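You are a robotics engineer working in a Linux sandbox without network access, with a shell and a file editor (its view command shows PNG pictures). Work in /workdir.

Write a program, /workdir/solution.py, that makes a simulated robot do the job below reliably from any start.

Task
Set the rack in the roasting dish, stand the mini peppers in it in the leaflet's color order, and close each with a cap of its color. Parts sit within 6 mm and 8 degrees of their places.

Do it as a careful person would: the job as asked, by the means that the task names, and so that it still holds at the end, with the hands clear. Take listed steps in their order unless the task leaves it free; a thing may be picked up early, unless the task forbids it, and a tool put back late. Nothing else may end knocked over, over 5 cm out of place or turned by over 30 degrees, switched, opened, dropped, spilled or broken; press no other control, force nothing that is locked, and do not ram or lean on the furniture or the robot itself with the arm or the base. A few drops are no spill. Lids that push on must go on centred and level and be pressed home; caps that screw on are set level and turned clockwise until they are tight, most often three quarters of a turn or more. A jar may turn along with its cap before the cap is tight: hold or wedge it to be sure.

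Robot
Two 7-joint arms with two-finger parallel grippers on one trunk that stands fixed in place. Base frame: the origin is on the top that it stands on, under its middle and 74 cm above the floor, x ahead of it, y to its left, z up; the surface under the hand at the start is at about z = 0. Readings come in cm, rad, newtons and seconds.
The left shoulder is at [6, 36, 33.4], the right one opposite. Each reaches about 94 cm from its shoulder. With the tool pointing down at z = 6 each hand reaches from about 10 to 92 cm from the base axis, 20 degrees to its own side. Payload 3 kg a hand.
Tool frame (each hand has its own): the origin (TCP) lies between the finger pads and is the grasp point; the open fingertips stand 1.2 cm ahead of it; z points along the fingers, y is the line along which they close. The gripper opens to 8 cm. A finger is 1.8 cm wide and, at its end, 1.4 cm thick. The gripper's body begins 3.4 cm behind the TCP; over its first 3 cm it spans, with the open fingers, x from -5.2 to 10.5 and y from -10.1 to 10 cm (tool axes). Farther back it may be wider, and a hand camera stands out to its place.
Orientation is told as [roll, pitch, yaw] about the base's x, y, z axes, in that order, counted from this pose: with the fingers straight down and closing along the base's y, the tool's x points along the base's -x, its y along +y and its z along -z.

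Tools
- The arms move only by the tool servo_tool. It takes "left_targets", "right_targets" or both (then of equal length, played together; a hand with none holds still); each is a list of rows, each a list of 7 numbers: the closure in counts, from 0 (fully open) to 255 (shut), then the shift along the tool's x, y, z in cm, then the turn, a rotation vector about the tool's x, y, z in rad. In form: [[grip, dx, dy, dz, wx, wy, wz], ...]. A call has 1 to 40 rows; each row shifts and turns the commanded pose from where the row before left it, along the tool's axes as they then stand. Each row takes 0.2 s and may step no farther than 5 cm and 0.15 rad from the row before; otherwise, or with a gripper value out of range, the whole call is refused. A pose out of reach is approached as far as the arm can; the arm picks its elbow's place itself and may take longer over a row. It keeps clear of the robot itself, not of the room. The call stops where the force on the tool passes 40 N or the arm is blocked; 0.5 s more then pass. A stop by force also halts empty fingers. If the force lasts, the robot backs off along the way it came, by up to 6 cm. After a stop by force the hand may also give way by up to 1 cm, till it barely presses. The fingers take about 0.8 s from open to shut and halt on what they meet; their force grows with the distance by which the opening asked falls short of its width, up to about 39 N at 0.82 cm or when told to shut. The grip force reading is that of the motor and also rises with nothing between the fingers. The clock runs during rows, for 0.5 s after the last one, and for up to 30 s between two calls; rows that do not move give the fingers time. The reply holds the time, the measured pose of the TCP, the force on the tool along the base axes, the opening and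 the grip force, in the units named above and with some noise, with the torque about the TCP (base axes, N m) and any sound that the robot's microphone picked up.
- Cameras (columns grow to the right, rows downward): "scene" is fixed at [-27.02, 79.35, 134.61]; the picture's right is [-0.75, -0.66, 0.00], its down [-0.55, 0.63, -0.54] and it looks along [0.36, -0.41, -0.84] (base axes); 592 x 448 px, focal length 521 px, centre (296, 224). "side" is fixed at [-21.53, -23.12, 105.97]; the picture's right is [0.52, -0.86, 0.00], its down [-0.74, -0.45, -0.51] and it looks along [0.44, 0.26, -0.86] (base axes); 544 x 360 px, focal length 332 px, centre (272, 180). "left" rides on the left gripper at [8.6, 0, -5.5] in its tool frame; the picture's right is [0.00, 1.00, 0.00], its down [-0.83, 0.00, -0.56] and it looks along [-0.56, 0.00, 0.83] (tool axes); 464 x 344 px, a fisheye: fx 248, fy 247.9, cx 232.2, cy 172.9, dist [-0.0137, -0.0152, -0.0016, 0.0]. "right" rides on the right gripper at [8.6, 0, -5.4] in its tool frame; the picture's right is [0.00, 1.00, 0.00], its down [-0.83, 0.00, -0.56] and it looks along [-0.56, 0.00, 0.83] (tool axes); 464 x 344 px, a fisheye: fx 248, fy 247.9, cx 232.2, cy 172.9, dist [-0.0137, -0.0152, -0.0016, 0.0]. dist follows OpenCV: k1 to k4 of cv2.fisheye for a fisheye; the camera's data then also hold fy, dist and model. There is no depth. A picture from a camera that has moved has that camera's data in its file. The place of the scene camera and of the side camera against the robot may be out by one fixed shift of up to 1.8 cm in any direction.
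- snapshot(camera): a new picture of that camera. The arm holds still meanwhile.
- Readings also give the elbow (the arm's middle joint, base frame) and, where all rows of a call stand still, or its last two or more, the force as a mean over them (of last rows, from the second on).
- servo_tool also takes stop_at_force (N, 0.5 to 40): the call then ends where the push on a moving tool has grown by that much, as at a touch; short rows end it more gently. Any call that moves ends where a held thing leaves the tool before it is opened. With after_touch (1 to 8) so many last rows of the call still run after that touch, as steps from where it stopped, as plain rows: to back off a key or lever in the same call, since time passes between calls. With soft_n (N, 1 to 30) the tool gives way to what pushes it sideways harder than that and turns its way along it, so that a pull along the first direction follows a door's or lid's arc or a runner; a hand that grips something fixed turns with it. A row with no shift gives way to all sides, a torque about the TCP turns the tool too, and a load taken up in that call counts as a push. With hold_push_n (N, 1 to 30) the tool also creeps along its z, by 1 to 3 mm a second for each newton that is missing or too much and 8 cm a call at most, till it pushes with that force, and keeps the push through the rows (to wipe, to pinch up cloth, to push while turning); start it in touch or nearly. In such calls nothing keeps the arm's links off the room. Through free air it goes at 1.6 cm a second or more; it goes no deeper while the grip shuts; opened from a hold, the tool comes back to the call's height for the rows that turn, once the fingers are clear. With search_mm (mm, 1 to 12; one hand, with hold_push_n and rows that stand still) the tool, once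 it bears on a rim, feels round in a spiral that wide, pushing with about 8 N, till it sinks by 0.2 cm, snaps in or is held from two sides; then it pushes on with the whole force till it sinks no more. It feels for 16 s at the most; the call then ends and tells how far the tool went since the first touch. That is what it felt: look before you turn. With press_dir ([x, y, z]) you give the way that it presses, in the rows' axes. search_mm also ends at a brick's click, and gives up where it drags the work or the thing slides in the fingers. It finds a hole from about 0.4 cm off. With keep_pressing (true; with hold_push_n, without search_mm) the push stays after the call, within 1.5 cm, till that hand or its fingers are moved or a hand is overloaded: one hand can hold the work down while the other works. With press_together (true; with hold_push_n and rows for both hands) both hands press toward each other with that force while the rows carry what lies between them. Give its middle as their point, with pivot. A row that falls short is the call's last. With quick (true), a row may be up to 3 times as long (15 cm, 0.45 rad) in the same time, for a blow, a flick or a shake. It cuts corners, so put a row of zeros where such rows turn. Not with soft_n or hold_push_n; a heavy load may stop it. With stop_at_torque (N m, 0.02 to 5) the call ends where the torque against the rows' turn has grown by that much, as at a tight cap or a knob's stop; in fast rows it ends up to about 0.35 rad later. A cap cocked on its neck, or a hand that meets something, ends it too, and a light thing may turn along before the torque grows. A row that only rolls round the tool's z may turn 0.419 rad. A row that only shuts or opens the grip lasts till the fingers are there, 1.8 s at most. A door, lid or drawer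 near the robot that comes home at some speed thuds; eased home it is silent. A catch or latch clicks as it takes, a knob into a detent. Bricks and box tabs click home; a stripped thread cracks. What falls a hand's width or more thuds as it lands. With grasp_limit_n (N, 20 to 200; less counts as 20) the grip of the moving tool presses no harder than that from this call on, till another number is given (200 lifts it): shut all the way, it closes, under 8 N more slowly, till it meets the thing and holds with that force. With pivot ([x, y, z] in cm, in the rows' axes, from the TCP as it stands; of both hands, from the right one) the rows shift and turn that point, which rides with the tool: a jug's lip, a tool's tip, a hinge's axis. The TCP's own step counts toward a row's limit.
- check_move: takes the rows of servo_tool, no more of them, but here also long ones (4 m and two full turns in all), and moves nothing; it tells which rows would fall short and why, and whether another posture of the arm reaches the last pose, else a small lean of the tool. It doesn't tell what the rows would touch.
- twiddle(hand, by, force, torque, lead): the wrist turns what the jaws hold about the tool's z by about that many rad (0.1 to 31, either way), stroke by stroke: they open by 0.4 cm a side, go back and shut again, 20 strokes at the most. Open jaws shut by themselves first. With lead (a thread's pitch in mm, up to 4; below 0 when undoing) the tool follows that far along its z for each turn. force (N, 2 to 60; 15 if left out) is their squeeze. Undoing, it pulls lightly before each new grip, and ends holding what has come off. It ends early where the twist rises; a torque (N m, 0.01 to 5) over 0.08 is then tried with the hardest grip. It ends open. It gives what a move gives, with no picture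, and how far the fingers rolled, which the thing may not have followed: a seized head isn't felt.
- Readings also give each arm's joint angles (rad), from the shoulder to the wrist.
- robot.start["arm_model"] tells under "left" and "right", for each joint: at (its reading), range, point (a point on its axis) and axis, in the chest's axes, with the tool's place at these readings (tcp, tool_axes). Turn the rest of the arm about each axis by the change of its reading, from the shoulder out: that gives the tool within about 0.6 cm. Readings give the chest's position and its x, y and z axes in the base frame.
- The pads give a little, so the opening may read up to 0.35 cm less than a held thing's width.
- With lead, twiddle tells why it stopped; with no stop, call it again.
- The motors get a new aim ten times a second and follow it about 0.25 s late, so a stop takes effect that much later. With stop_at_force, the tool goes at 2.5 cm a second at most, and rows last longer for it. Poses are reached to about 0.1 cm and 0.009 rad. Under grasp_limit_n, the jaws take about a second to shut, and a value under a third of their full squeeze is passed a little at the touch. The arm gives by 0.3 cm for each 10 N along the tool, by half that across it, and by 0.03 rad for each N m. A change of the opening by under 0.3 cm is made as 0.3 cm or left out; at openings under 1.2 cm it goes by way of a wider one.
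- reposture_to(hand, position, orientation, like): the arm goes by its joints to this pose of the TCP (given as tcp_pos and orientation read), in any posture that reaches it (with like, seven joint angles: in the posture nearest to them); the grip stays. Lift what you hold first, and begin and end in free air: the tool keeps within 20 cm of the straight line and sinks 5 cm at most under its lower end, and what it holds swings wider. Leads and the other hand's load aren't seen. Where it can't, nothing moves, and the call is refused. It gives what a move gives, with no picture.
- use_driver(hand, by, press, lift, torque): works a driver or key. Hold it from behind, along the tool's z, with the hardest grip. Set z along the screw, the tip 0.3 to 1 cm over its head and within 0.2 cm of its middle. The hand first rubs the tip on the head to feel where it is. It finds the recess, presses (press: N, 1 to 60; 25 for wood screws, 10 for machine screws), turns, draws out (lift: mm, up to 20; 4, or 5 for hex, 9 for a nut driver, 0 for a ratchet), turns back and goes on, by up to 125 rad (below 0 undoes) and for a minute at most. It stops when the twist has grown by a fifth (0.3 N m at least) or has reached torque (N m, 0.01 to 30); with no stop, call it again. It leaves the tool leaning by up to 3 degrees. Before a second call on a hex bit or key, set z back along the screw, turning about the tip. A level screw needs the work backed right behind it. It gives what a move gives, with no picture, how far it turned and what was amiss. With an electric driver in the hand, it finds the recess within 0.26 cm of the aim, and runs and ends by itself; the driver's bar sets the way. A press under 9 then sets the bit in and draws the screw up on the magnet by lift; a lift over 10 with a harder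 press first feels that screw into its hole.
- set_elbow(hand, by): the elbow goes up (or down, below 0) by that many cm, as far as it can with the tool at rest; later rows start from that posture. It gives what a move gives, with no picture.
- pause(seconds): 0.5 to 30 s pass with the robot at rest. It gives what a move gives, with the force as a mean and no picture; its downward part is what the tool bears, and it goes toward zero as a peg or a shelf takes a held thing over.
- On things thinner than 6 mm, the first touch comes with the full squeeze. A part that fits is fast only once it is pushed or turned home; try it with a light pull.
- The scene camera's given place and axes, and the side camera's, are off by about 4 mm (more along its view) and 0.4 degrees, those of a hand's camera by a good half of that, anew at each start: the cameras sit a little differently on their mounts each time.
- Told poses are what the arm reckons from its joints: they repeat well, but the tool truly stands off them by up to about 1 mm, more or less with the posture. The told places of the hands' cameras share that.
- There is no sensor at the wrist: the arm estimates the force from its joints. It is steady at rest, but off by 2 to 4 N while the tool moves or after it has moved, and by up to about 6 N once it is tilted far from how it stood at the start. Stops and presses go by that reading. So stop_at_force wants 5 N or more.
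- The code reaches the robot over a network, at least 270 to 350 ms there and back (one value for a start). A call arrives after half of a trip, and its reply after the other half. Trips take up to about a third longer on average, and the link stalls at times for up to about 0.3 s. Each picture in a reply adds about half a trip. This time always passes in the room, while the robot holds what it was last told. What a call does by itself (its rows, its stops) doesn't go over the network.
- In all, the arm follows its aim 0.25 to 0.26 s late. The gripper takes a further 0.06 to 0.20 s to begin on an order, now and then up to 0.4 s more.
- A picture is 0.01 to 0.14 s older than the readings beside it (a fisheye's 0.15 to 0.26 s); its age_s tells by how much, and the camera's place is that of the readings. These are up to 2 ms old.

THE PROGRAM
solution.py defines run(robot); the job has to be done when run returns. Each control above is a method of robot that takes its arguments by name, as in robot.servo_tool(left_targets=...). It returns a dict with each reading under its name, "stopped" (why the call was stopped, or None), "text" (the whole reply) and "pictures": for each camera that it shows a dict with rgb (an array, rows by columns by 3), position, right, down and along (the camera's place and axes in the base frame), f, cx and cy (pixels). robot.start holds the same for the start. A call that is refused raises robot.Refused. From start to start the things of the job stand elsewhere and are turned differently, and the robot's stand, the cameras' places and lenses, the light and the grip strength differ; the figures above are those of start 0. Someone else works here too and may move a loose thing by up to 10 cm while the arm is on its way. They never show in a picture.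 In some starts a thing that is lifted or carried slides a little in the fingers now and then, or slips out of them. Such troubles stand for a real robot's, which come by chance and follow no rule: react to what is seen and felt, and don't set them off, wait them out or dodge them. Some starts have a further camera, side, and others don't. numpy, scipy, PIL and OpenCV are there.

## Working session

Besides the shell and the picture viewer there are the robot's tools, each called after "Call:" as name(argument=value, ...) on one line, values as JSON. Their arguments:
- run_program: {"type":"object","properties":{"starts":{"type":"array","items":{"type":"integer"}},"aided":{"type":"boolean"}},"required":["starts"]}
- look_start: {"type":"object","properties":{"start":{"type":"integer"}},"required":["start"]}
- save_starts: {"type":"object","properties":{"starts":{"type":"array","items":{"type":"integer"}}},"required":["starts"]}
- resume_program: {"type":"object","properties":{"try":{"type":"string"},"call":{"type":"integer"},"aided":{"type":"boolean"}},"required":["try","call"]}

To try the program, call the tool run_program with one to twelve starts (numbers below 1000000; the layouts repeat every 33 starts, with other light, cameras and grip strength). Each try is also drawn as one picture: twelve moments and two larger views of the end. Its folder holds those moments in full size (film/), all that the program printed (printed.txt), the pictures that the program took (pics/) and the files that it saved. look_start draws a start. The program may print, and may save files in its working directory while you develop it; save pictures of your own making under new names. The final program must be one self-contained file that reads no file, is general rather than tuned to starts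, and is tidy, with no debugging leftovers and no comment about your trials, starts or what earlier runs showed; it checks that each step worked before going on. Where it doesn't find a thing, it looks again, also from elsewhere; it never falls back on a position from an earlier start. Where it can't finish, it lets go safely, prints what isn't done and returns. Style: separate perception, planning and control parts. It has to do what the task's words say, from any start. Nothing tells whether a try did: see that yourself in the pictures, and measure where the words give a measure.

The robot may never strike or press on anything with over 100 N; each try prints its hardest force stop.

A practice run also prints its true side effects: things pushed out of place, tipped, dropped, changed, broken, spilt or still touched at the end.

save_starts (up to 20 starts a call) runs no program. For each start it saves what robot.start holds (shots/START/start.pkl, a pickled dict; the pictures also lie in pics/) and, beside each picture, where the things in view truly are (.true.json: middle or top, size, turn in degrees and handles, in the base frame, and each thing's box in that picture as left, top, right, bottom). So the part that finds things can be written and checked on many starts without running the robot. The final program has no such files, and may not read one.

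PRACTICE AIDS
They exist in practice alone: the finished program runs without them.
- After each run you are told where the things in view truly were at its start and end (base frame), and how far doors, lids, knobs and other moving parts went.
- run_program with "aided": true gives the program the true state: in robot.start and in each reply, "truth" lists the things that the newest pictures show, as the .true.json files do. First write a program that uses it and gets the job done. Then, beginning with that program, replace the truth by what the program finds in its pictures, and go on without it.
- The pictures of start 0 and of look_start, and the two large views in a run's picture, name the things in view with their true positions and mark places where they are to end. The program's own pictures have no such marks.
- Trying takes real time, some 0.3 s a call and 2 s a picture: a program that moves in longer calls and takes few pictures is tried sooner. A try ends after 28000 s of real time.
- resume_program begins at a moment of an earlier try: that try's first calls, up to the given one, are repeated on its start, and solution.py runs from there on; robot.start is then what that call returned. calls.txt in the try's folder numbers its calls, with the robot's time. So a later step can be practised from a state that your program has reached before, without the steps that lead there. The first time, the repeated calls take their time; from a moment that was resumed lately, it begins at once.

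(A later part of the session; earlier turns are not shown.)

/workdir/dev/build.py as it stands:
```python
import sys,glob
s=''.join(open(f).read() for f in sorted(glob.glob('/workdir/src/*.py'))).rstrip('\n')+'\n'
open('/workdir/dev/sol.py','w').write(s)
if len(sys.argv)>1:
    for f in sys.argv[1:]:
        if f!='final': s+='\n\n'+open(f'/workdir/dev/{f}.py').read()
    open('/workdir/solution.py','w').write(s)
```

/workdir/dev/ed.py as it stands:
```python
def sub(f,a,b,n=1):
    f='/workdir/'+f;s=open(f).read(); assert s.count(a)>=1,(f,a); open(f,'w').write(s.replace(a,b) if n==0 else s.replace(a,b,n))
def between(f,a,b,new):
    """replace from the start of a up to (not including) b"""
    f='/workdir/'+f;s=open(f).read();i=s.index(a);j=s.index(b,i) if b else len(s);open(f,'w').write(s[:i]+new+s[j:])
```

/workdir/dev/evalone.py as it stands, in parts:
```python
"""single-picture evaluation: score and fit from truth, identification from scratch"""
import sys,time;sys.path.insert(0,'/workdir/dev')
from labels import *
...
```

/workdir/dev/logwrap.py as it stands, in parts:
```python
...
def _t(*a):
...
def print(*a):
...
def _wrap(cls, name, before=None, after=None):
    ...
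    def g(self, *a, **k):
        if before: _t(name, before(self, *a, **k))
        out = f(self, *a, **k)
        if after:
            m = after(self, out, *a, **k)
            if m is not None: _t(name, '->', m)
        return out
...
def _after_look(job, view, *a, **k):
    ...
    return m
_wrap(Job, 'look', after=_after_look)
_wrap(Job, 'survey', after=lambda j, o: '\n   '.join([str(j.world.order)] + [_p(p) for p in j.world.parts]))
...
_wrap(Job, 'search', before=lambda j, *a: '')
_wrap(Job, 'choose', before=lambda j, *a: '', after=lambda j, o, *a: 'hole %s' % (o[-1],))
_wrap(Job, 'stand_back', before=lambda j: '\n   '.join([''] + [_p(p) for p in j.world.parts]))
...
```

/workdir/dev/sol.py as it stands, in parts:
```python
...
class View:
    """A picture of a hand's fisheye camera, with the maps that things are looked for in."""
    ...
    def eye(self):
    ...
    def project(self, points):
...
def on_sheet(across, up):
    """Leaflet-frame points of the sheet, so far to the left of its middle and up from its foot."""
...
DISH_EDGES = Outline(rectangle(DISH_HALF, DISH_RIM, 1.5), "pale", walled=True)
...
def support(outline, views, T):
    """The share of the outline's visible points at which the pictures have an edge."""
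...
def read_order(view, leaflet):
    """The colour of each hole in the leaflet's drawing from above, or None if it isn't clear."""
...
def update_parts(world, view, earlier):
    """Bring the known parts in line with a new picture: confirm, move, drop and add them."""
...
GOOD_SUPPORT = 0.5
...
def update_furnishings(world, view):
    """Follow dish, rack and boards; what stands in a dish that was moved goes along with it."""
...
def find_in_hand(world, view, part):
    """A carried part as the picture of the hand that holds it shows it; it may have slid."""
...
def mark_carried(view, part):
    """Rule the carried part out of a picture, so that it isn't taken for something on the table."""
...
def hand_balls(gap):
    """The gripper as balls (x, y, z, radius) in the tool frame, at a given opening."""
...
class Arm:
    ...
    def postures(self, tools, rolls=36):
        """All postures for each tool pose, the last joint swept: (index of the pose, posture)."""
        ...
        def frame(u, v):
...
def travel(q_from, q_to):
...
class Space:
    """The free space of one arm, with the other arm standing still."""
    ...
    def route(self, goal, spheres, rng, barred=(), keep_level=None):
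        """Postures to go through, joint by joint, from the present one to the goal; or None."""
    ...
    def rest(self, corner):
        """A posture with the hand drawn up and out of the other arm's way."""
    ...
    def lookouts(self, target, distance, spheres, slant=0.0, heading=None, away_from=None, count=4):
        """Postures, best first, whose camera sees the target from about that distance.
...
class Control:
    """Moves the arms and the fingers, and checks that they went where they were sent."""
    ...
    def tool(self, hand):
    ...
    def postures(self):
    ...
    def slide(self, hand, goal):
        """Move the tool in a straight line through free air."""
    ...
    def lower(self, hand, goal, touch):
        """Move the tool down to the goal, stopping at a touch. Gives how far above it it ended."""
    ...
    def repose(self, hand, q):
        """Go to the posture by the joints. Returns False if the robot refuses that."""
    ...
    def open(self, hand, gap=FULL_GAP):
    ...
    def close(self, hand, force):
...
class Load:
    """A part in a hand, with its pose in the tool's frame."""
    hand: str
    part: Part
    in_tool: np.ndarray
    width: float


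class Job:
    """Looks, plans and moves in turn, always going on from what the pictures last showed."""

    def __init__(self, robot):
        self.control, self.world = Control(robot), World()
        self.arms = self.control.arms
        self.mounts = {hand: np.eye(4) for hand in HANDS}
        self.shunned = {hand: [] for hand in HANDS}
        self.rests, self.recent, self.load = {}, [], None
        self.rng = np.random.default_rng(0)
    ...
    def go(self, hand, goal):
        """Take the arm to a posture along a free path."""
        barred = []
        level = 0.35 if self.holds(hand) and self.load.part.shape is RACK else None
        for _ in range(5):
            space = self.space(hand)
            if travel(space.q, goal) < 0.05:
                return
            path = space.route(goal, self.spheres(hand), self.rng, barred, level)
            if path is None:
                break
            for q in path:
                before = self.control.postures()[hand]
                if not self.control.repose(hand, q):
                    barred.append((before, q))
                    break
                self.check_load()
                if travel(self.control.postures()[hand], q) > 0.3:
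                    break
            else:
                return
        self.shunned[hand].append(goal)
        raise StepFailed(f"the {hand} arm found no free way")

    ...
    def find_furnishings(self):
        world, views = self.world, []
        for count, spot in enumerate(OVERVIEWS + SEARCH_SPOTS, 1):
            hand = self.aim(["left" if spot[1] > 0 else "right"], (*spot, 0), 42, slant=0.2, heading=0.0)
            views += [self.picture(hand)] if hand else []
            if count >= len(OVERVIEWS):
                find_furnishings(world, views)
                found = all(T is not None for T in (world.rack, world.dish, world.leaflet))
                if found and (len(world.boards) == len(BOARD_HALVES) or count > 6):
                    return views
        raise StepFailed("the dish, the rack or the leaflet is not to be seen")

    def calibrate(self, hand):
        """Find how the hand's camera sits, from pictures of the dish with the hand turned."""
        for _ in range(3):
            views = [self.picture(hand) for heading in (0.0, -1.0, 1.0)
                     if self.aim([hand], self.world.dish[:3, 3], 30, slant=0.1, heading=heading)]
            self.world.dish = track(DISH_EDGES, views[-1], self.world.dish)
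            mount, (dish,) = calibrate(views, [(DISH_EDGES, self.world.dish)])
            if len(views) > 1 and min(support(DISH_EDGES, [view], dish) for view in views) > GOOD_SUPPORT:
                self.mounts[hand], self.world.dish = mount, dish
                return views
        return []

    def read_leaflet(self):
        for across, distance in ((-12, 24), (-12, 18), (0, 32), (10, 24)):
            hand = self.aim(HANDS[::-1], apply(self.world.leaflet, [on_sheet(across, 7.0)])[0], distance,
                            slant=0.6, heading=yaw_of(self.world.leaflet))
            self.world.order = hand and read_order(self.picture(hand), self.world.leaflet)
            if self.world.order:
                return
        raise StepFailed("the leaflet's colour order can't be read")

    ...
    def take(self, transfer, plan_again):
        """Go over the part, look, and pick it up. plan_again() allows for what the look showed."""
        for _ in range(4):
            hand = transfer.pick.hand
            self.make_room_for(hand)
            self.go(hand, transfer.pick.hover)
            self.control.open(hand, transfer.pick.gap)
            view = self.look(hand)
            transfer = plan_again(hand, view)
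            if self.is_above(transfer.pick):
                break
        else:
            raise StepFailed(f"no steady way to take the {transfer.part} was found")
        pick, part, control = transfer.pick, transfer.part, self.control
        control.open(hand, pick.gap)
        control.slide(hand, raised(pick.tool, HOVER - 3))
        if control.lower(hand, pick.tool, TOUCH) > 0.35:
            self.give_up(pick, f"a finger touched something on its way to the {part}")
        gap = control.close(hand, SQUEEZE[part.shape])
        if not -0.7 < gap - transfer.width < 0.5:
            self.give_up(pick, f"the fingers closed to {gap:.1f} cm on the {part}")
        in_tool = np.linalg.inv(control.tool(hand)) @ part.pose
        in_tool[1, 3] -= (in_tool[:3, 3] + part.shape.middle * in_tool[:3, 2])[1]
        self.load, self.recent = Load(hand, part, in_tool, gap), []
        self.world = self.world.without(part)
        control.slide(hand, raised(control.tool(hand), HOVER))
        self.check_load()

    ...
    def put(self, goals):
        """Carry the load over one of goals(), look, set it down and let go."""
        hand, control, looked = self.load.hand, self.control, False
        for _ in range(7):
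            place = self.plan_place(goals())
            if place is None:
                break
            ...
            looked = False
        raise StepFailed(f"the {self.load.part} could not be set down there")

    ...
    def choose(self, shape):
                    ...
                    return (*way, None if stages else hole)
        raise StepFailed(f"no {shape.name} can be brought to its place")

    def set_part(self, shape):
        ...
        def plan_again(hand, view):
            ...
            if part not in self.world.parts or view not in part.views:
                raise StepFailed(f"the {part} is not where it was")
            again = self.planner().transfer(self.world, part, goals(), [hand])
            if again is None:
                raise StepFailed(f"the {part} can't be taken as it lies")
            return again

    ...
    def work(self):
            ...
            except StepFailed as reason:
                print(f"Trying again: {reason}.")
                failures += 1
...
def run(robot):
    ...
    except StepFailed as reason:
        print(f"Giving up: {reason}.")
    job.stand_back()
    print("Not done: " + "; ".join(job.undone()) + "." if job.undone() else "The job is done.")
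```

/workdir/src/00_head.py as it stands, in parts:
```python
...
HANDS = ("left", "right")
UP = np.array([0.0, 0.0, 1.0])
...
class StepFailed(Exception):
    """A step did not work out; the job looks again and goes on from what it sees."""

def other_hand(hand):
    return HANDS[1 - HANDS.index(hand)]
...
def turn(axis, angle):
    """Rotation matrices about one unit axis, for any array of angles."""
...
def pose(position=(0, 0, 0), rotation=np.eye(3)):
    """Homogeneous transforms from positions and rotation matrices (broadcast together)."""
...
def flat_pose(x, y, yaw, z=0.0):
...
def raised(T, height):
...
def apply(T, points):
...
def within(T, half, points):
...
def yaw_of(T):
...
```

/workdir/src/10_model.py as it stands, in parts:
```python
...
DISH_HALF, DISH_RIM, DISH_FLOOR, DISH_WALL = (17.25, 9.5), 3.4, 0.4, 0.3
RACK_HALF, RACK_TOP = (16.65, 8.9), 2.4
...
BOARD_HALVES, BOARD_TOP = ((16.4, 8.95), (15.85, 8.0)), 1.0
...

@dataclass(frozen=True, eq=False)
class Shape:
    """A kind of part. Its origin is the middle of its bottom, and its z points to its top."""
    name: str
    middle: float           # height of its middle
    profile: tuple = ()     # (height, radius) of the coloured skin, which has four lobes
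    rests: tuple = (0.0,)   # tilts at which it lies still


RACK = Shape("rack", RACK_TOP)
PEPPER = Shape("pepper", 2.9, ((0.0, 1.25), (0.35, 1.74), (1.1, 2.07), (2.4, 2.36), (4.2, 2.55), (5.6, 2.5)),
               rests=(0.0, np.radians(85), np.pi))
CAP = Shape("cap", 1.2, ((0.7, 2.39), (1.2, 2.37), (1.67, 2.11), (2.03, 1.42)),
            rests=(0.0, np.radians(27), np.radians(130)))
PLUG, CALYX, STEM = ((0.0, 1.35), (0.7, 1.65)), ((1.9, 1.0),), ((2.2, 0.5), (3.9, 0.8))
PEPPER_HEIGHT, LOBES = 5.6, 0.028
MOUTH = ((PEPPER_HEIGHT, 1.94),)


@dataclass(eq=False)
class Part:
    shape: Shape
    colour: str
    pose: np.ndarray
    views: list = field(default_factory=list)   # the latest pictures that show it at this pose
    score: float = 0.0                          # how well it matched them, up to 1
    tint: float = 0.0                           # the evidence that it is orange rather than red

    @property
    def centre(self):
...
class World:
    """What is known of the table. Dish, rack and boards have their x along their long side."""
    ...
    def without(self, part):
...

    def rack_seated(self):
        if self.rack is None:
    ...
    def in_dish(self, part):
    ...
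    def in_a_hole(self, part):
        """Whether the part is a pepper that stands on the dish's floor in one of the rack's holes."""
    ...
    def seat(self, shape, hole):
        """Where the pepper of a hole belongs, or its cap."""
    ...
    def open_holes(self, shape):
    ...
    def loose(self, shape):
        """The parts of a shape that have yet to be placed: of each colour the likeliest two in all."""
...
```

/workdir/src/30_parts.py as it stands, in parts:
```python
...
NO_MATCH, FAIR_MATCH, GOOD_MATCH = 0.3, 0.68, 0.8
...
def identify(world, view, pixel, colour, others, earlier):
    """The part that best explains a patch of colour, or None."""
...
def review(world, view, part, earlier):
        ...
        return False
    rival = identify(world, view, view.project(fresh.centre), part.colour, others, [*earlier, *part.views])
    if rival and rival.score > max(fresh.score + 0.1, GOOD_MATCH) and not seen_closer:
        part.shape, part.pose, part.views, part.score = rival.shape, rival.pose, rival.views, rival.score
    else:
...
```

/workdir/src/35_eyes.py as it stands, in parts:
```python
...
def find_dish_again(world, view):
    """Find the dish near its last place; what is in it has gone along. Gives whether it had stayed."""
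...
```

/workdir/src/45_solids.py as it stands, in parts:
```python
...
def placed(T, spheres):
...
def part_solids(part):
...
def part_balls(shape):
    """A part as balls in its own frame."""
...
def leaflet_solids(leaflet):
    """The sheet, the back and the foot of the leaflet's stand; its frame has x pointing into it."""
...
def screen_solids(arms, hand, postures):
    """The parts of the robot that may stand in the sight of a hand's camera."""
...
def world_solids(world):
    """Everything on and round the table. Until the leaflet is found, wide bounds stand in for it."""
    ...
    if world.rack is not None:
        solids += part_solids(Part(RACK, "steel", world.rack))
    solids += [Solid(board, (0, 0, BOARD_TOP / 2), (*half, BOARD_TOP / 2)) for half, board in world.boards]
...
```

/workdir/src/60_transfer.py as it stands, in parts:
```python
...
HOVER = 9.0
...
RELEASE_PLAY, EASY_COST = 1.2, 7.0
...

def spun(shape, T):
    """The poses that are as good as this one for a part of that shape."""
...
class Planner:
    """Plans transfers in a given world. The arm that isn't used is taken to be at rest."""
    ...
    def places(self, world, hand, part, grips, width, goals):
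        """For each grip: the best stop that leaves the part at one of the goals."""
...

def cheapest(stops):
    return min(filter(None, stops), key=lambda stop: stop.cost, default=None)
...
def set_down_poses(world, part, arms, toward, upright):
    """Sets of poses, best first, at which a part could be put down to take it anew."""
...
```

```bash
cd /workdir && export OMP_NUM_THREADS=1 && cat > src/80_job.py <<'E'
# ----------------------------------------------------------------------------------------------
# The job
# ----------------------------------------------------------------------------------------------

OVERVIEWS = ((36, -28), (38, 18), (38, 62))
SEARCH_SPOTS = ((22, -8), (24, -40), (52, -38), (50, -10), (20, 20), (24, 60), (54, 56), (46, 76), (40, 36))
TOUCH, PATIENCE = 8.0, 12
SQUEEZE = {RACK: 40, PEPPER: 20, CAP: 20}


@dataclass
class Load:
    """A part in a hand, with its pose in the tool's frame."""
    pick: Stop
    part: Part
    in_tool: np.ndarray
    width: float

    @property
    def hand(self):
        return self.pick.hand


class Job:
    """Looks, plans and moves in turn, always going on from what the pictures last showed."""

    def __init__(self, robot):
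        self.control, self.world = Control(robot), World()
        self.arms = self.control.arms
        self.mounts = {hand: np.eye(4) for hand in HANDS}
        self.shunned = {hand: [] for hand in HANDS}     # postures from which something failed
        self.rests, self.recent, self.load = {}, [], None
        self.last_spot, self.unfound = None, 0          # of the part in work; parts that a search missed
        self.rng = np.random.default_rng(0)

    # Moving about ------------------------------------------------------------------------------

    def holds(self, hand):
        return self.load is not None and self.load.hand == hand

    def holds_rack(self):
        return self.load is not None and self.load.part.shape is RACK

    def carried(self):
        return replace(self.load.part, pose=self.control.tool(self.load.hand) @ self.load.in_tool)

    def space(self, hand):
        solids = world_solids(self.world)
        if self.load and not self.holds(hand):
            solids += part_solids(self.carried())
        return Space(self.arms, hand, self.control.postures(), solids)

    def spheres(self, hand):
        spheres = hand_balls(self.control.gap(hand))
        if self.holds(hand):
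            return np.vstack([spheres, placed(self.load.in_tool, part_balls(self.load.part.shape))])
        return spheres

    def planner(self):
        return Planner(self.arms, self.control.postures(), self.rests, self.shunned)

    def go(self, hand, goal):
        """Take the arm to a posture along a free path."""
        barred = []
        level = 0.35 if self.holds(hand) and self.holds_rack() else None
        for _ in range(5):
            space = self.space(hand)
            if travel(space.q, goal) < 0.05:
                return
            path = space.route(goal, self.spheres(hand), self.rng, barred, level)
            if path is None:
                break
            for q in path:
                before = self.control.postures()[hand]
                if not self.control.repose(hand, q):
                    barred.append((before, q))
                    break
                self.check_load()
                if travel(self.control.postures()[hand], q) > 0.3:
                    break
            else:
                return
        self.shunned[hand].append(goal)
        raise StepFailed(f"the {hand} arm found no free way")

    def make_room_for(self, hand):
        other = other_hand(hand)
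        if other in self.rests and not self.holds(other):
            self.go(other, self.rests[other])

    def lift(self, hand):
        self.control.slide(hand, raised(self.control.tool(hand), HOVER))
        self.check_load()

    def check_load(self):
        if self.load is None or self.control.gap(self.load.hand) > 0.5 * self.load.width:
            return
        hand, part = self.load.hand, self.carried()
        self.load, self.recent, self.last_spot = None, [], part.centre[:2]
        self.control.open(hand)
        if part.shape is RACK:
            self.world.rack = flat_pose(*part.centre[:2], yaw_of(part.pose))
            self.world.doubts |= {"dish", "rack"}
        raise StepFailed(f"the {part} slipped out of the fingers")

    # Looking -----------------------------------------------------------------------------------

    def picture(self, hand):
        """A picture from where the hand is; it also shows how the hand holds its load."""
        control, load = self.control, self.load
        screens = screen_solids(self.arms, hand, control.postures())
        if self.world.leaflet is not None:
            screens += leaflet_solids(self.world.leaflet)
        view = View(control.picture(hand), hand, control.tool(hand), control.gap(hand), self.mounts[hand], screens)
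        if self.holds(hand):
            seen = find_in_hand(self.world, view, self.carried())
            load.part = seen
            if seen.score > 0.5:
                load.in_tool = np.linalg.inv(view.tool) @ seen.pose
        if load:
            mark_carried(view, self.carried())
        return view

    def take_in(self, view, dish_confirmed=True):
        update_parts(self.world, view, self.recent, dish_confirmed)
        self.recent = self.recent[-3:] + [view]

    def look(self, hand):
        """Update the world by a picture from where the hand is, and clear up any doubt that it raises."""
        view = self.picture(hand)
        dish_confirmed = update_furnishings(self.world, view)
        if not self.world.doubts:
            self.take_in(view, dish_confirmed)
        self.clear_up()

    def clear_up(self):
        """Find the dish and the rack anew, from above, if they may have been moved."""
        world = self.world
        if world.doubts and self.holds_rack():
            self.go(self.load.hand, self.load.pick.hover)
        for name in sorted(world.doubts):
            find_again = find_dish_again if name == "dish" else find_rack_again
            for heading, distance in ((0.0, 34), (0.7, 34), (-0.7, 42), (0.0, 34)):
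                hand = self.aim(getattr(world, name)[:3, 3], distance, slant=0.2, heading=heading)
                view = hand and self.picture(hand)
                if view and find_again(world, view):
                    self.take_in(view)
                    break
                self.recent = []
            world.doubts.remove(name)

    def lookers(self, point):
        """The hands that could look at a point, the handiest first."""
        if self.load:
            return [other_hand(self.load.hand) if self.holds_rack() else self.load.hand]
        return sorted(HANDS, key=lambda hand: abs(np.linalg.norm(self.arms[hand].shoulder[:2] - point[:2]) - 30))

    def aim(self, target, distance, hands=None, **options):
        """Bring a hand's camera to bear on a point. Gives that hand, or None."""
        target = np.array(target, float)
        for hand in hands or self.lookers(target):
            self.make_room_for(hand)
            for q in self.space(hand).lookouts(target, distance, self.spheres(hand), **options):
                with suppress(NoWay):
                    self.go(hand, q)
                    return hand
        return None

    def look_at(self, target, distance, **options):
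        hand = self.aim(target, distance, **options)
        if hand:
            self.look(hand)

    # Getting to know the table -----------------------------------------------------------------

    def survey(self):
        views = self.find_furnishings()
        self.rests = {hand: self.space(hand).rest(self.world.corner) for hand in HANDS}
        for hand in HANDS:
            views += self.calibrate(hand)
        self.read_leaflet()
        for view in views:
            view.frame = view.told @ self.mounts[view.hand]
            view.screens += leaflet_solids(self.world.leaflet)
            self.take_in(view)
        for _, board in self.world.boards:
            for heading in (-0.7, 0.7):
                self.look_at(board[:3, 3], 32, slant=0.35, heading=heading)

    def find_furnishings(self):
        world, views = self.world, []
        for count, spot in enumerate(OVERVIEWS + SEARCH_SPOTS, 1):
            hand = self.aim((*spot, 0), 42, ["left" if spot[1] > 0 else "right"], slant=0.2, heading=0.0)
            views += [self.picture(hand)] if hand else []
            if count >= len(OVERVIEWS):
                find_furnishings(world, views)
                found = all(T is not None for T in (world.rack, world.dish, world.leaflet))
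                if found and (len(world.boards) == len(BOARD_HALVES) or count > 6):
                    return views
        raise StepFailed("the dish, the rack or the leaflet is not to be seen")

    def calibrate(self, hand):
        """Find how the hand's camera sits, from pictures of the dish with the hand turned."""
        for _ in range(3):
            views = [self.picture(hand) for heading in (0.0, -1.0, 1.0)
                     if self.aim(self.world.dish[:3, 3], 30, [hand], slant=0.1, heading=heading)]
            if len(views) < 2:
                break
            find_dish_again(self.world, views[-1])
            mount, (dish,) = calibrate(views, [(DISH_EDGES, self.world.dish)])
            if min(support(DISH_EDGES, [view], dish) for view in views) > GOOD_SUPPORT:
                self.mounts[hand], self.world.dish = mount, dish
                return views
        return []

    def read_leaflet(self):
        for across, distance in ((-12, 24), (-12, 18), (0, 32), (10, 24)):
            hand = self.aim(apply(self.world.leaflet, [on_sheet(across, 7.0)])[0], distance, HANDS[::-1],
                            slant=0.6, heading=yaw_of(self.world.leaflet))
            self.world.order = hand and read_order(self.picture(hand), self.world.leaflet)
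            if self.world.order:
                return
        raise StepFailed("the leaflet's colour order can't be read")

    def search(self, shape):
        """Look round the table, first where the last part was, until every open hole has its part."""
        heading = self.rng.uniform(-0.8, 0.8)
        spots = sorted((self.world.dish[:2, 3], *OVERVIEWS, *SEARCH_SPOTS),
                       key=lambda spot: np.linalg.norm(spot - self.last_spot))
        for spot in (self.last_spot, *spots):
            self.look_at((*spot, 0), 34, slant=0.15, heading=heading)
            self.unfound = self.world.missing(shape)
            if not self.unfound:
                return

    def is_fresh(self, part):
        return part in self.world.parts and any(view in part.views for view in self.recent[-3:])

    def make_sure_of(self, part):
        """Look at a part from close by and from another side, unless it has just been seen well."""
        if part in self.world.parts and not (self.is_fresh(part) and len(part.views) > 1 and part.score > GOOD_MATCH):
            self.look_at(part.centre, 22, slant=0.45, away_from=part.views[-1].eye if part.views else None)

    # Carrying ----------------------------------------------------------------------------------

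    def is_above(self, stop):
        return (travel(self.control.postures()[stop.hand], stop.hover) < 0.35
                and np.linalg.norm((self.control.tool(stop.hand) - raised(stop.tool, HOVER))[:3, 3]) < 2.5)

    def hover_over(self, stop):
        self.make_room_for(stop.hand)
        self.go(stop.hand, stop.hover)
        if not self.load:
            self.control.open(stop.hand, stop.gap)
        self.look(stop.hand)

    def line_up(self, transfer, goals):
        """Go over the part and look, until the hand is above the grip that is planned for what it saw."""
        part = transfer.part
        for attempt in range(4):
            self.hover_over(transfer.pick)
            if part.shape is RACK:
                part = self.world.rack_part()
            elif attempt == 0:
                self.make_sure_of(part)
            if part.shape is not RACK and not self.is_fresh(part):
                raise StepFailed(f"the {part} is not where it was")
            transfer = self.planner().transfer(self.world, part, goals(part), [transfer.pick.hand])
            if transfer is None:
                raise StepFailed(f"the {part} can't be taken as it lies")
            if self.is_above(transfer.pick):
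                return transfer
        raise StepFailed(f"no steady way to take the {part} was found")

    def take(self, transfer):
        pick, part, control = transfer.pick, transfer.part, self.control
        hand = pick.hand
        control.open(hand, pick.gap)
        control.slide(hand, raised(pick.tool, HOVER - 3))
        if control.lower(hand, pick.tool, TOUCH) > 0.35:
            self.back_off(pick, f"a finger touched something on its way to the {part}")
        gap = control.close(hand, SQUEEZE[part.shape])
        if not -0.7 < gap - transfer.width < 0.5:
            self.back_off(pick, f"the fingers closed to {gap:.1f} cm on the {part}")
        in_tool = np.linalg.inv(control.tool(hand)) @ part.pose
        in_tool[1, 3] -= (in_tool[:3, 3] + part.shape.middle * in_tool[:3, 2])[1]
        self.load, self.recent = Load(pick, part, in_tool, gap), []
        self.world = self.world.without(part)
        self.lift(hand)

    def back_off(self, pick, reason):
        self.control.open(pick.hand, pick.gap)
        self.lift(pick.hand)
        self.shunned[pick.hand].append(pick.hover)
        self.recent = []
        self.look(pick.hand)
        raise StepFailed(reason)

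    def plan_place(self, goals):
        load = self.load
        grip = np.linalg.inv(load.in_tool)
        if load.part.shape is not RACK:
            grip = pose(rotation=turn(UP, np.pi / 2 - np.arctan2(grip[1, 1], grip[0, 1]))) @ grip
        return self.planner().places(self.world, load.hand, load.part, grip[None], load.width, goals)[0]

    def put(self, goals):
        """Carry the load over one of its goals(part), look, set it down and let go."""
        hand, control, looked = self.load.hand, self.control, False
        for _ in range(8):
            place = self.plan_place(goals(self.load.part))
            if place is None:
                break
            if not (looked and self.is_above(place)):
                self.hover_over(place)
                if self.holds_rack():
                    self.look_at(self.world.dish[:3, 3], 34, slant=0.8)
                looked = True
                continue
            on_a_pepper = self.load.part.shape is CAP and place.part_pose[2, 3] > DISH_RIM
            end = raised(place.tool, 0.3 if on_a_pepper else -0.05)
            control.slide(hand, raised(end, HOVER - 2))
            short = control.lower(hand, end, TOUCH)
            self.check_load()
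            if short < 0.4:
                return self.release(place.gap)
            control.slide(hand, raised(place.tool, HOVER))
            self.check_load()
            self.shunned[hand].append(place.hover)
            if self.holds_rack():
                self.world.doubts.add("dish")
            looked = False
        raise StepFailed(f"the {self.load.part} could not be set down there")

    def release(self, gap):
        hand, part = self.load.hand, self.carried()
        self.control.open(hand, gap)
        self.load, self.recent, self.last_spot = None, [], part.centre[:2]
        if part.shape is RACK:
            level = DISH_FLOOR * within(self.world.dish, (2.0, 2.0), part.centre)
            self.world.rack = flat_pose(*part.pose[:2, 3], yaw_of(part.pose), level)
        else:
            self.world.parts.append(replace(part, views=[], score=GOOD_MATCH))
        self.lift(hand)
        self.look(hand)

    def put_aside(self):
        """Set the load down on a free spot, or else back where it came from."""
        part = self.carried()
        for upright in () if part.shape is RACK else (True, False):
            for goals in set_down_poses(self.world, part, self.arms, part.centre, upright):
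                if self.plan_place(goals):
                    return self.put(lambda _: goals)
        hand, pick = self.load.hand, self.load.pick
        self.make_room_for(hand)
        self.go(hand, pick.hover)
        self.control.lower(hand, pick.tool, TOUCH)
        return self.release(pick.gap)

    # The steps ---------------------------------------------------------------------------------

    def carry_out(self, move):
        def goals(part):
            poses = move.goals(self.world, part)
            if poses is None:
                raise StepFailed(f"the {part} doesn't belong there after all")
            return poses

        self.last_spot = move.transfer.part.centre[:2]
        self.take(self.line_up(move.transfer, goals))
        if self.holds_rack():
            self.look(self.load.hand)
        self.put(goals)

    def step(self):
        self.clear_up()
        shape = self.world.next_shape()
        if self.load:
            return self.put_aside()
        if shape is not RACK and (self.world.missing(shape) > self.unfound or not self.world.loose(shape)):
            self.search(shape)
        move = self.planner().next_move(self.world)
        if move is None:
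            raise StepFailed(f"no {shape.name} can be brought to its place")
        return self.carry_out(move)

    def inspect(self):
        for heading in (-0.6, 0.6):
            self.look_at(self.world.dish[:3, 3] + 4 * UP, 27, slant=0.3, heading=heading)

    def work(self):
        self.survey()
        fewest, idle = len(self.world.undone()), 0
        while self.world.undone() and idle < PATIENCE:
            try:
                self.step()
                if not self.world.undone():
                    self.inspect()
            except StepFailed as reason:
                print(f"Trying again: {reason}.")
            left = len(self.world.undone())
            fewest, idle = (left, 0) if left < fewest else (fewest, idle + 1)

    def stand_back(self):
        """Put down what is still held, and draw both arms clear."""
        for _ in range(3):
            with suppress(StepFailed):
                if self.load:
                    self.put_aside()
                for hand in self.rests:
                    self.go(hand, self.rests[hand])
                return


def run(robot):
    job = Job(robot)
    try:
        job.work()
    except StepFailed as reason:
        print(f"Giving up: {reason}.")
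    job.stand_back()
    undone = job.world.undone()
    print(f"Not done: {'; '.join(undone)}." if undone else "The job is done.")
E
cat > /tmp/p2.py <<'E'
import sys;sys.path.insert(0,'/workdir/dev')
from ed import *
sub('src/00_head.py','''def other_hand(''','''class NoWay(StepFailed):
    """An arm can't get to a posture."""


def other_hand(''')
sub('src/80_job.py','raise StepFailed(f"the {hand} arm found no free way")','raise NoWay(f"the {hand} arm found no free way")')
sub('src/10_model.py','''    def rack_seated(self):''','''    def rack_part(self):
        return Part(RACK, "steel", self.rack)

    def rack_seated(self):''')
sub('src/45_solids.py','part_solids(Part(RACK, "steel", world.rack))','part_solids(world.rack_part())')
s=open('/workdir/src/10_model.py').read().rstrip('\n')+'''

    def missing(self, shape):
        return len(self.open_holes(shape)) - len(self.loose(shape))

    def next_shape(self):
        if not self.rack_seated():
            return RACK
        return PEPPER if self.open_holes(PEPPER) else CAP

    def undone(self):
        if self.order is None:
            return ["nothing has been put in its place"]
        return ["the rack is not in the dish"] * (not self.rack_seated()) + [
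            f"a {self.order[hole]} {shape.name} is not in its place"
            for shape in (PEPPER, CAP) for hole in self.open_holes(shape)]


'''
open('/workdir/src/10_model.py','w').write(s)
between('src/60_transfer.py','''

@dataclass
class Transfer:''','def cheapest','''
    def next_move(self, world):
        """The handiest move that brings the job on; failing that, one that gets a part out of the way."""
        shape = world.next_shape()
        if shape is RACK:
            in_the_way = [part for part in world.parts
                          if world.in_dish(part) or within(world.rack, RACK_HALF, part.centre)]
            transfer = self.transfer(world, world.rack_part(), spun(RACK, raised(world.dish, DISH_FLOOR)))
            return self.move_aside(world, in_the_way) or (transfer and Move(transfer))
        holes = sorted(world.open_holes(shape), key=lambda hole: min(
            np.linalg.norm(world.seat(PEPPER, hole)[:2, 3] - arm.shoulder[:2]) for arm in self.arms.values()))
        pairs = [(part, hole) for hole in holes for part in world.loose(shape) if part.colour == world.order[hole]]
        for stages, limit in ((0, EASY_COST), (1, EASY_COST), (0, 2 * EASY_COST), (1, 2 * EASY_COST),
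                              (2, 2 * EASY_COST), (0, np.inf), (1, np.inf), (2, np.inf)):
            for part, hole in pairs:
                way = self.way(world, part, spun(shape, world.seat(shape, hole)), stages, limit)
                if way:
                    return Move(way[0], aside=way[1]) if stages else Move(way[0], hole=hole)
        return self.move_aside(world, sorted(world.loose(shape), key=world.in_dish, reverse=True))

    def move_aside(self, world, parts):
        for part in parts:
            for upright in (True, False):
                for goals in set_down_poses(world, part, self.arms, part.centre, upright):
                    transfer = self.transfer(world, part, goals)
                    if transfer:
                        return Move(transfer, aside=goals)
        return None


''')
sub('src/60_transfer.py','''def spun(shape, T):''','''@dataclass
class Transfer:
    part: Part
    pick: Stop
    place: Stop
    width: float
    cost: float


@dataclass
class Move:
    """A transfer and its end: a hole, one of some poses aside, or for the rack the dish."""
    transfer: Transfer
    hole: int = None
    aside: np.ndarray = None

    def goals(self, world, part):
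        """The poses at which the part may be left as the world now stands; None if there is none."""
        if self.aside is not None:
            return self.aside
        if part.shape is RACK:
            return spun(RACK, raised(world.dish, DISH_FLOOR))
        if part.shape is not world.next_shape() or part.colour != world.order[self.hole]:
            return None
        return spun(part.shape, world.seat(part.shape, self.hole))


def spun(shape, T):''')
# dev wrapper
sub('dev/logwrap.py',"_wrap(Job, 'look', after=_after_look)","_wrap(Job, 'take_in', after=_after_look)\n_wrap(Job, 'clear_up', before=lambda j: str(j.world.doubts) + _after_look(j, None) if j.world.doubts else None)")
sub('dev/logwrap.py',"        if before: _t(name, before(self, *a, **k))","        m = before and before(self, *a, **k)\n        if m is not None: _t(name, m)")
sub('dev/logwrap.py',"_wrap(Job, 'choose', before=lambda j, *a: '', after=lambda j, o, *a: 'hole %s' % (o[-1],))","_wrap(Planner, 'next_move', after=lambda j, o, *a: o and '%s hole %s cost %.1f' % (o.transfer.part, o.hole, o.transfer.cost))")
E
python3 /tmp/p2.py && python3 dev/build.py logwrap && python3 -m pyflakes dev/sol.py 2>&1 | head; python3 dev/evalone.py 0
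```

```text
python3.13: No module named pyflakes
red pepper          n 28 score [0.97 0.97 0.98] err [0.19 0.32 0.41] tilt [2. 3. 3.] id 15/15 miss 0
orange pepper       n 41 score [0.9  0.95 0.98] err [0.19 0.34 0.49] tilt [3. 5. 7.] id 21/21 miss 0
yellow pepper       n 30 score [0.86 0.91 0.98] err [0.21 0.58 0.68] tilt [2. 5. 6.] id 14/14 miss 0
green pepper        n 39 score [0.87 0.96 0.98] err [0.16 0.27 0.3 ] tilt [1. 3. 6.] id 14/14 miss 0
red pepper dish     n 48 score [0.81 0.86 0.92] err [0.08 0.12 0.19] tilt [0. 0. 0.] id 20/21 miss 0
orange pepper dish  n 48 score [0.82 0.83 0.92] err [0.16 0.4  0.5 ] tilt [0. 0. 0.] id 14/20 miss 1
yellow pepper dish  n 47 score [0.65 0.8  0.96] err [0.24 0.41 0.43] tilt [0. 0. 0.] id 19/21 miss 2
green pepper dish   n 47 score [0.75 0.92 0.98] err [0.16 0.22 0.24] tilt [0. 0. 0.] id 20/22 miss 0
red cap             n 74 score [0.88 0.96 0.99] err [0.1  0.2  0.23] tilt [2. 5. 5.] id 46/46 miss 0
orange cap          n 53 score [0.94 0.97 0.99] err [0.14 0.24 0.32] tilt [2. 4. 6.] id 29/30 miss 0
yellow cap          n 72 score [0.96 0.97 0.99] err [0.16 0.31 0.41] tilt [3. 6. 8.] id 33/33 miss 0
green cap           n 67 score [0.96 0.98 0.99] err [0.11 0.19 0.24] tilt [1. 4. 5.] id 29/29 miss 0
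009:121 orange pepper t0 as orange cap t157 e2.4 s0.93; 009:129 red pepper t0 as red pepper t9 e2.7 s0.90; 009:137 orange pepper t0 as orange cap t150 e2.4 s0.92; 009:151 orange pepper t0 as orange cap t163 e2.4 s0.93; 009:155 green pepper t0 as green cap t130 e0.6 s0.88; 009:155 orange pepper t0 as red pepper t0 e0.0 s0.93; 009:165 orange pepper t0 as orange cap t161 e2.4 s0.93; 009:169 green pepper t0 as green cap t128 e1.0 s0.83; 008_start28:9 orange cap t29 as orange cap t2 e0.4 s0.87
30.32475733757019
```

```bash
cd /workdir && export OMP_NUM_THREADS=1 && python3 - <<'E'
import sys;sys.path.insert(0,'/workdir/dev')
from ed import *
sub('src/30_parts.py','''    rival = identify(world, view, view.project(fresh.centre), part.colour, others, [*earlier, *part.views])
    if rival and rival.score > max(fresh.score + 0.1, GOOD_MATCH) and not seen_closer:
''','''    rival = None
    if not (seen_closer or world.in_a_hole(part)):
        rival = identify(world, view, view.project(fresh.centre), part.colour, others, [*earlier, *part.views])
    if rival and rival.score > max(fresh.score + 0.1, GOOD_MATCH):
''')
E
cat > dev/lint.py <<'E'
"""names used but never defined, defined but never used, long lines"""
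import ast,builtins,sys,re
s=open('/workdir/dev/sol.py').read();t=ast.parse(s)
defs=set(dir(builtins));top={}
for n in ast.walk(t):
    if isinstance(n,(ast.FunctionDef,ast.ClassDef)): defs.add(n.name);top[n.name]=n.lineno
    elif isinstance(n,ast.Name) and isinstance(n.ctx,ast.Store): defs.add(n.id);top.setdefault(n.id,n.lineno)
    elif isinstance(n,ast.arg): defs.add(n.arg)
    elif isinstance(n,ast.alias): defs.add((n.asname or n.name));top[n.asname or n.name]=0
    elif isinstance(n,ast.ExceptHandler) and n.name: defs.add(n.name)
used={n.id for n in ast.walk(t) if isinstance(n,ast.Name) and isinstance(n.ctx,ast.Load)};attrs={n.attr for n in ast.walk(t) if isinstance(n,ast.Attribute)}
print('undefined',used-defs);print('unused',[k for k in top if k not in used|attrs and not k.startswith('_') and k!='run'])
print('long',[i for i,l in enumerate(s.split('\n'),1) if len(l)>120], 'lines',s.count('\n'))
E
python3 dev/build.py logwrap && python3 dev/lint.py
```

```text
undefined set()
unused []
long [720, 813, 1011, 1516] lines 2246
```

Call:
run_program(starts=[0,1], aided=true)

```text
start 0: the program ran to its end; ended at 699 s after 341 calls; force stops 0; side effects: none; picture: runs/013_start0/film.png
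truly, at the start (base frame, cm): cream roasting dish middle [31.3, 18.9, 1.7], turned -91.0 degrees; steel pepper rack middle [27.3, 58.1, 2.5], turned -85.0 degrees; red mini pepper middle [24.8, -18.7, 3.8], turned -89.0 degrees; red pepper cap middle [53.9, 53.3, 2.9], turned 147.0 degrees; yellow mini pepper middle [34.7, -10.2, 3.8], turned 155.0 degrees; yellow pepper cap middle [44.0, 46.9, 2.9], turned -50.0 degrees; green mini pepper middle [37.3, -34.4, 3.8], turned 124.0 degrees; green pepper cap middle [43.7, 72.6, 2.9], turned -56.0 degrees; orange mini pepper middle [22.3, -12.1, 3.8], turned 2.0 degrees; orange pepper cap middle [55.5, 60.7, 2.9], turned -96.0 degrees; orange mini pepper middle [33.4, -18.6, 3.8], turned 11.0 degrees; orange pepper cap middle [57.8, 45.7, 2.1], turned 12.0 degrees; green mini pepper middle [15.2, -26.5, 2.8], turned 71.0 degrees; green pepper cap middle [44.0, 54.6, 2.9], turned 110.0 degrees; yellow mini pepper middle [20.7, -39.0, 3.8], turned -52.0 degrees; yellow pepper cap middle [55.5, 70.0, 2.9], turned 175.0 degrees
truly, at the end (base frame, cm): cream roasting dish middle [31.3, 18.9, 1.7], turned -91.0 degrees; steel pepper rack middle [31.3, 18.9, 2.9], turned -91.0 degrees; red mini pepper middle [35.6, 30.8, 3.2], turned -45.0 degrees; red pepper cap middle [35.6, 30.9, 7.3], turned 139.0 degrees; yellow mini pepper middle [35.6, 22.7, 3.2], turned -123.0 degrees; yellow pepper cap middle [35.8, 22.7, 7.3], turned -120.0 degrees; green mini pepper middle [27.1, 23.0, 3.2], turned 117.0 degrees; green pepper cap middle [35.3, 14.7, 7.3], turned -163.0 degrees; orange mini pepper middle [27.1, 30.9, 3.2], turned 27.0 degrees; orange pepper cap middle [27.1, 30.9, 7.3], turned -166.0 degrees; orange mini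 pepper middle [35.3, 6.6, 3.2], turned -7.0 degrees; orange pepper cap middle [35.2, 6.5, 7.3], turned -34.0 degrees; green mini pepper middle [35.4, 14.8, 3.2], turned -50.0 degrees; green pepper cap middle [27.0, 22.9, 7.3], turned 6.0 degrees; yellow mini pepper middle [26.7, 15.2, 3.2], turned 148.0 degrees; yellow pepper cap middle [26.7, 15.3, 7.3], turned 96.0 degrees
#341 The job is done.
cpu 63 pics 88 t 698.6

start 1: the program ran to its end; ended at 669 s after 325 calls; force stops 0; side effects: none; picture: runs/013_start1/film.png
truly, at the start (base frame, cm): cream roasting dish middle [32.4, 17.1, 1.7], turned -93.0 degrees; steel pepper rack middle [27.6, 57.0, 2.5], turned -86.0 degrees; red mini pepper middle [15.7, -24.7, 2.8], turned 54.0 degrees; red pepper cap middle [52.0, 54.6, 2.9], turned -90.0 degrees; yellow mini pepper middle [34.4, -8.4, 3.8], turned 14.0 degrees; yellow pepper cap middle [43.9, 43.0, 2.9], turned 8.0 degrees; green mini pepper middle [35.7, -35.6, 3.8], turned 37.0 degrees; green pepper cap middle [44.0, 70.1, 2.9], turned -10.0 degrees; orange mini pepper middle [25.2, -9.1, 3.8], turned 112.0 degrees; orange pepper cap middle [54.4, 61.3, 2.9], turned 10.0 degrees; orange mini pepper middle [33.7, -18.3, 3.8], turned 9.0 degrees; orange pepper cap middle [55.3, 47.4, 2.9], turned 20.0 degrees; green mini pepper middle [15.9, -16.2, 2.8], turned -25.0 degrees; green pepper cap middle [43.3, 51.9, 2.9], turned 18.0 degrees; yellow mini pepper middle [25.2, -41.0, 2.8], turned 36.0 degrees; yellow pepper cap middle [53.7, 76.2, 2.3], turned 42.0 degrees
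truly, at the end (base frame, cm): cream roasting dish middle [32.4, 17.1, 1.7], turned -93.0 degrees; steel pepper rack middle [32.2, 17.0, 2.9], turned -94.0 degrees; red mini pepper middle [27.0, 5.3, 3.2], turned -30.0 degrees; red pepper cap middle [26.8, 5.2, 7.3], turned 123.0 degrees; yellow mini pepper middle [36.8, 20.7, 3.2], turned 74.0 degrees; yellow pepper cap middle [27.8, 13.0, 7.3], turned -50.0 degrees; green mini pepper middle [28.1, 21.1, 3.2], turned -36.0 degrees; green pepper cap middle [36.0, 12.7, 7.3], turned -109.0 degrees; orange mini pepper middle [28.9, 29.3, 3.2], turned 70.0 degrees; orange pepper cap middle [29.0, 29.3, 7.3], turned -30.0 degrees; orange mini pepper middle [35.8, 4.6, 3.2], turned 4.0 degrees; orange pepper cap middle [35.8, 4.5, 7.3], turned -76.0 degrees; green mini pepper middle [36.1, 12.7, 3.2], turned -55.0 degrees; green pepper cap middle [28.3, 21.0, 7.3], turned -64.0 degrees; yellow mini pepper middle [27.8, 13.1, 3.2], turned 69.0 degrees; yellow pepper cap middle [36.6, 20.7, 7.3], turned 103.0 degrees
#76 Trying again: a finger touched something on its way to the green pepper.
#214 Trying again: the left arm found no free way.
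#219 Trying again: the left arm found no free way.
#325 The job is done.
cpu 67 pics 81 t 668.6
```

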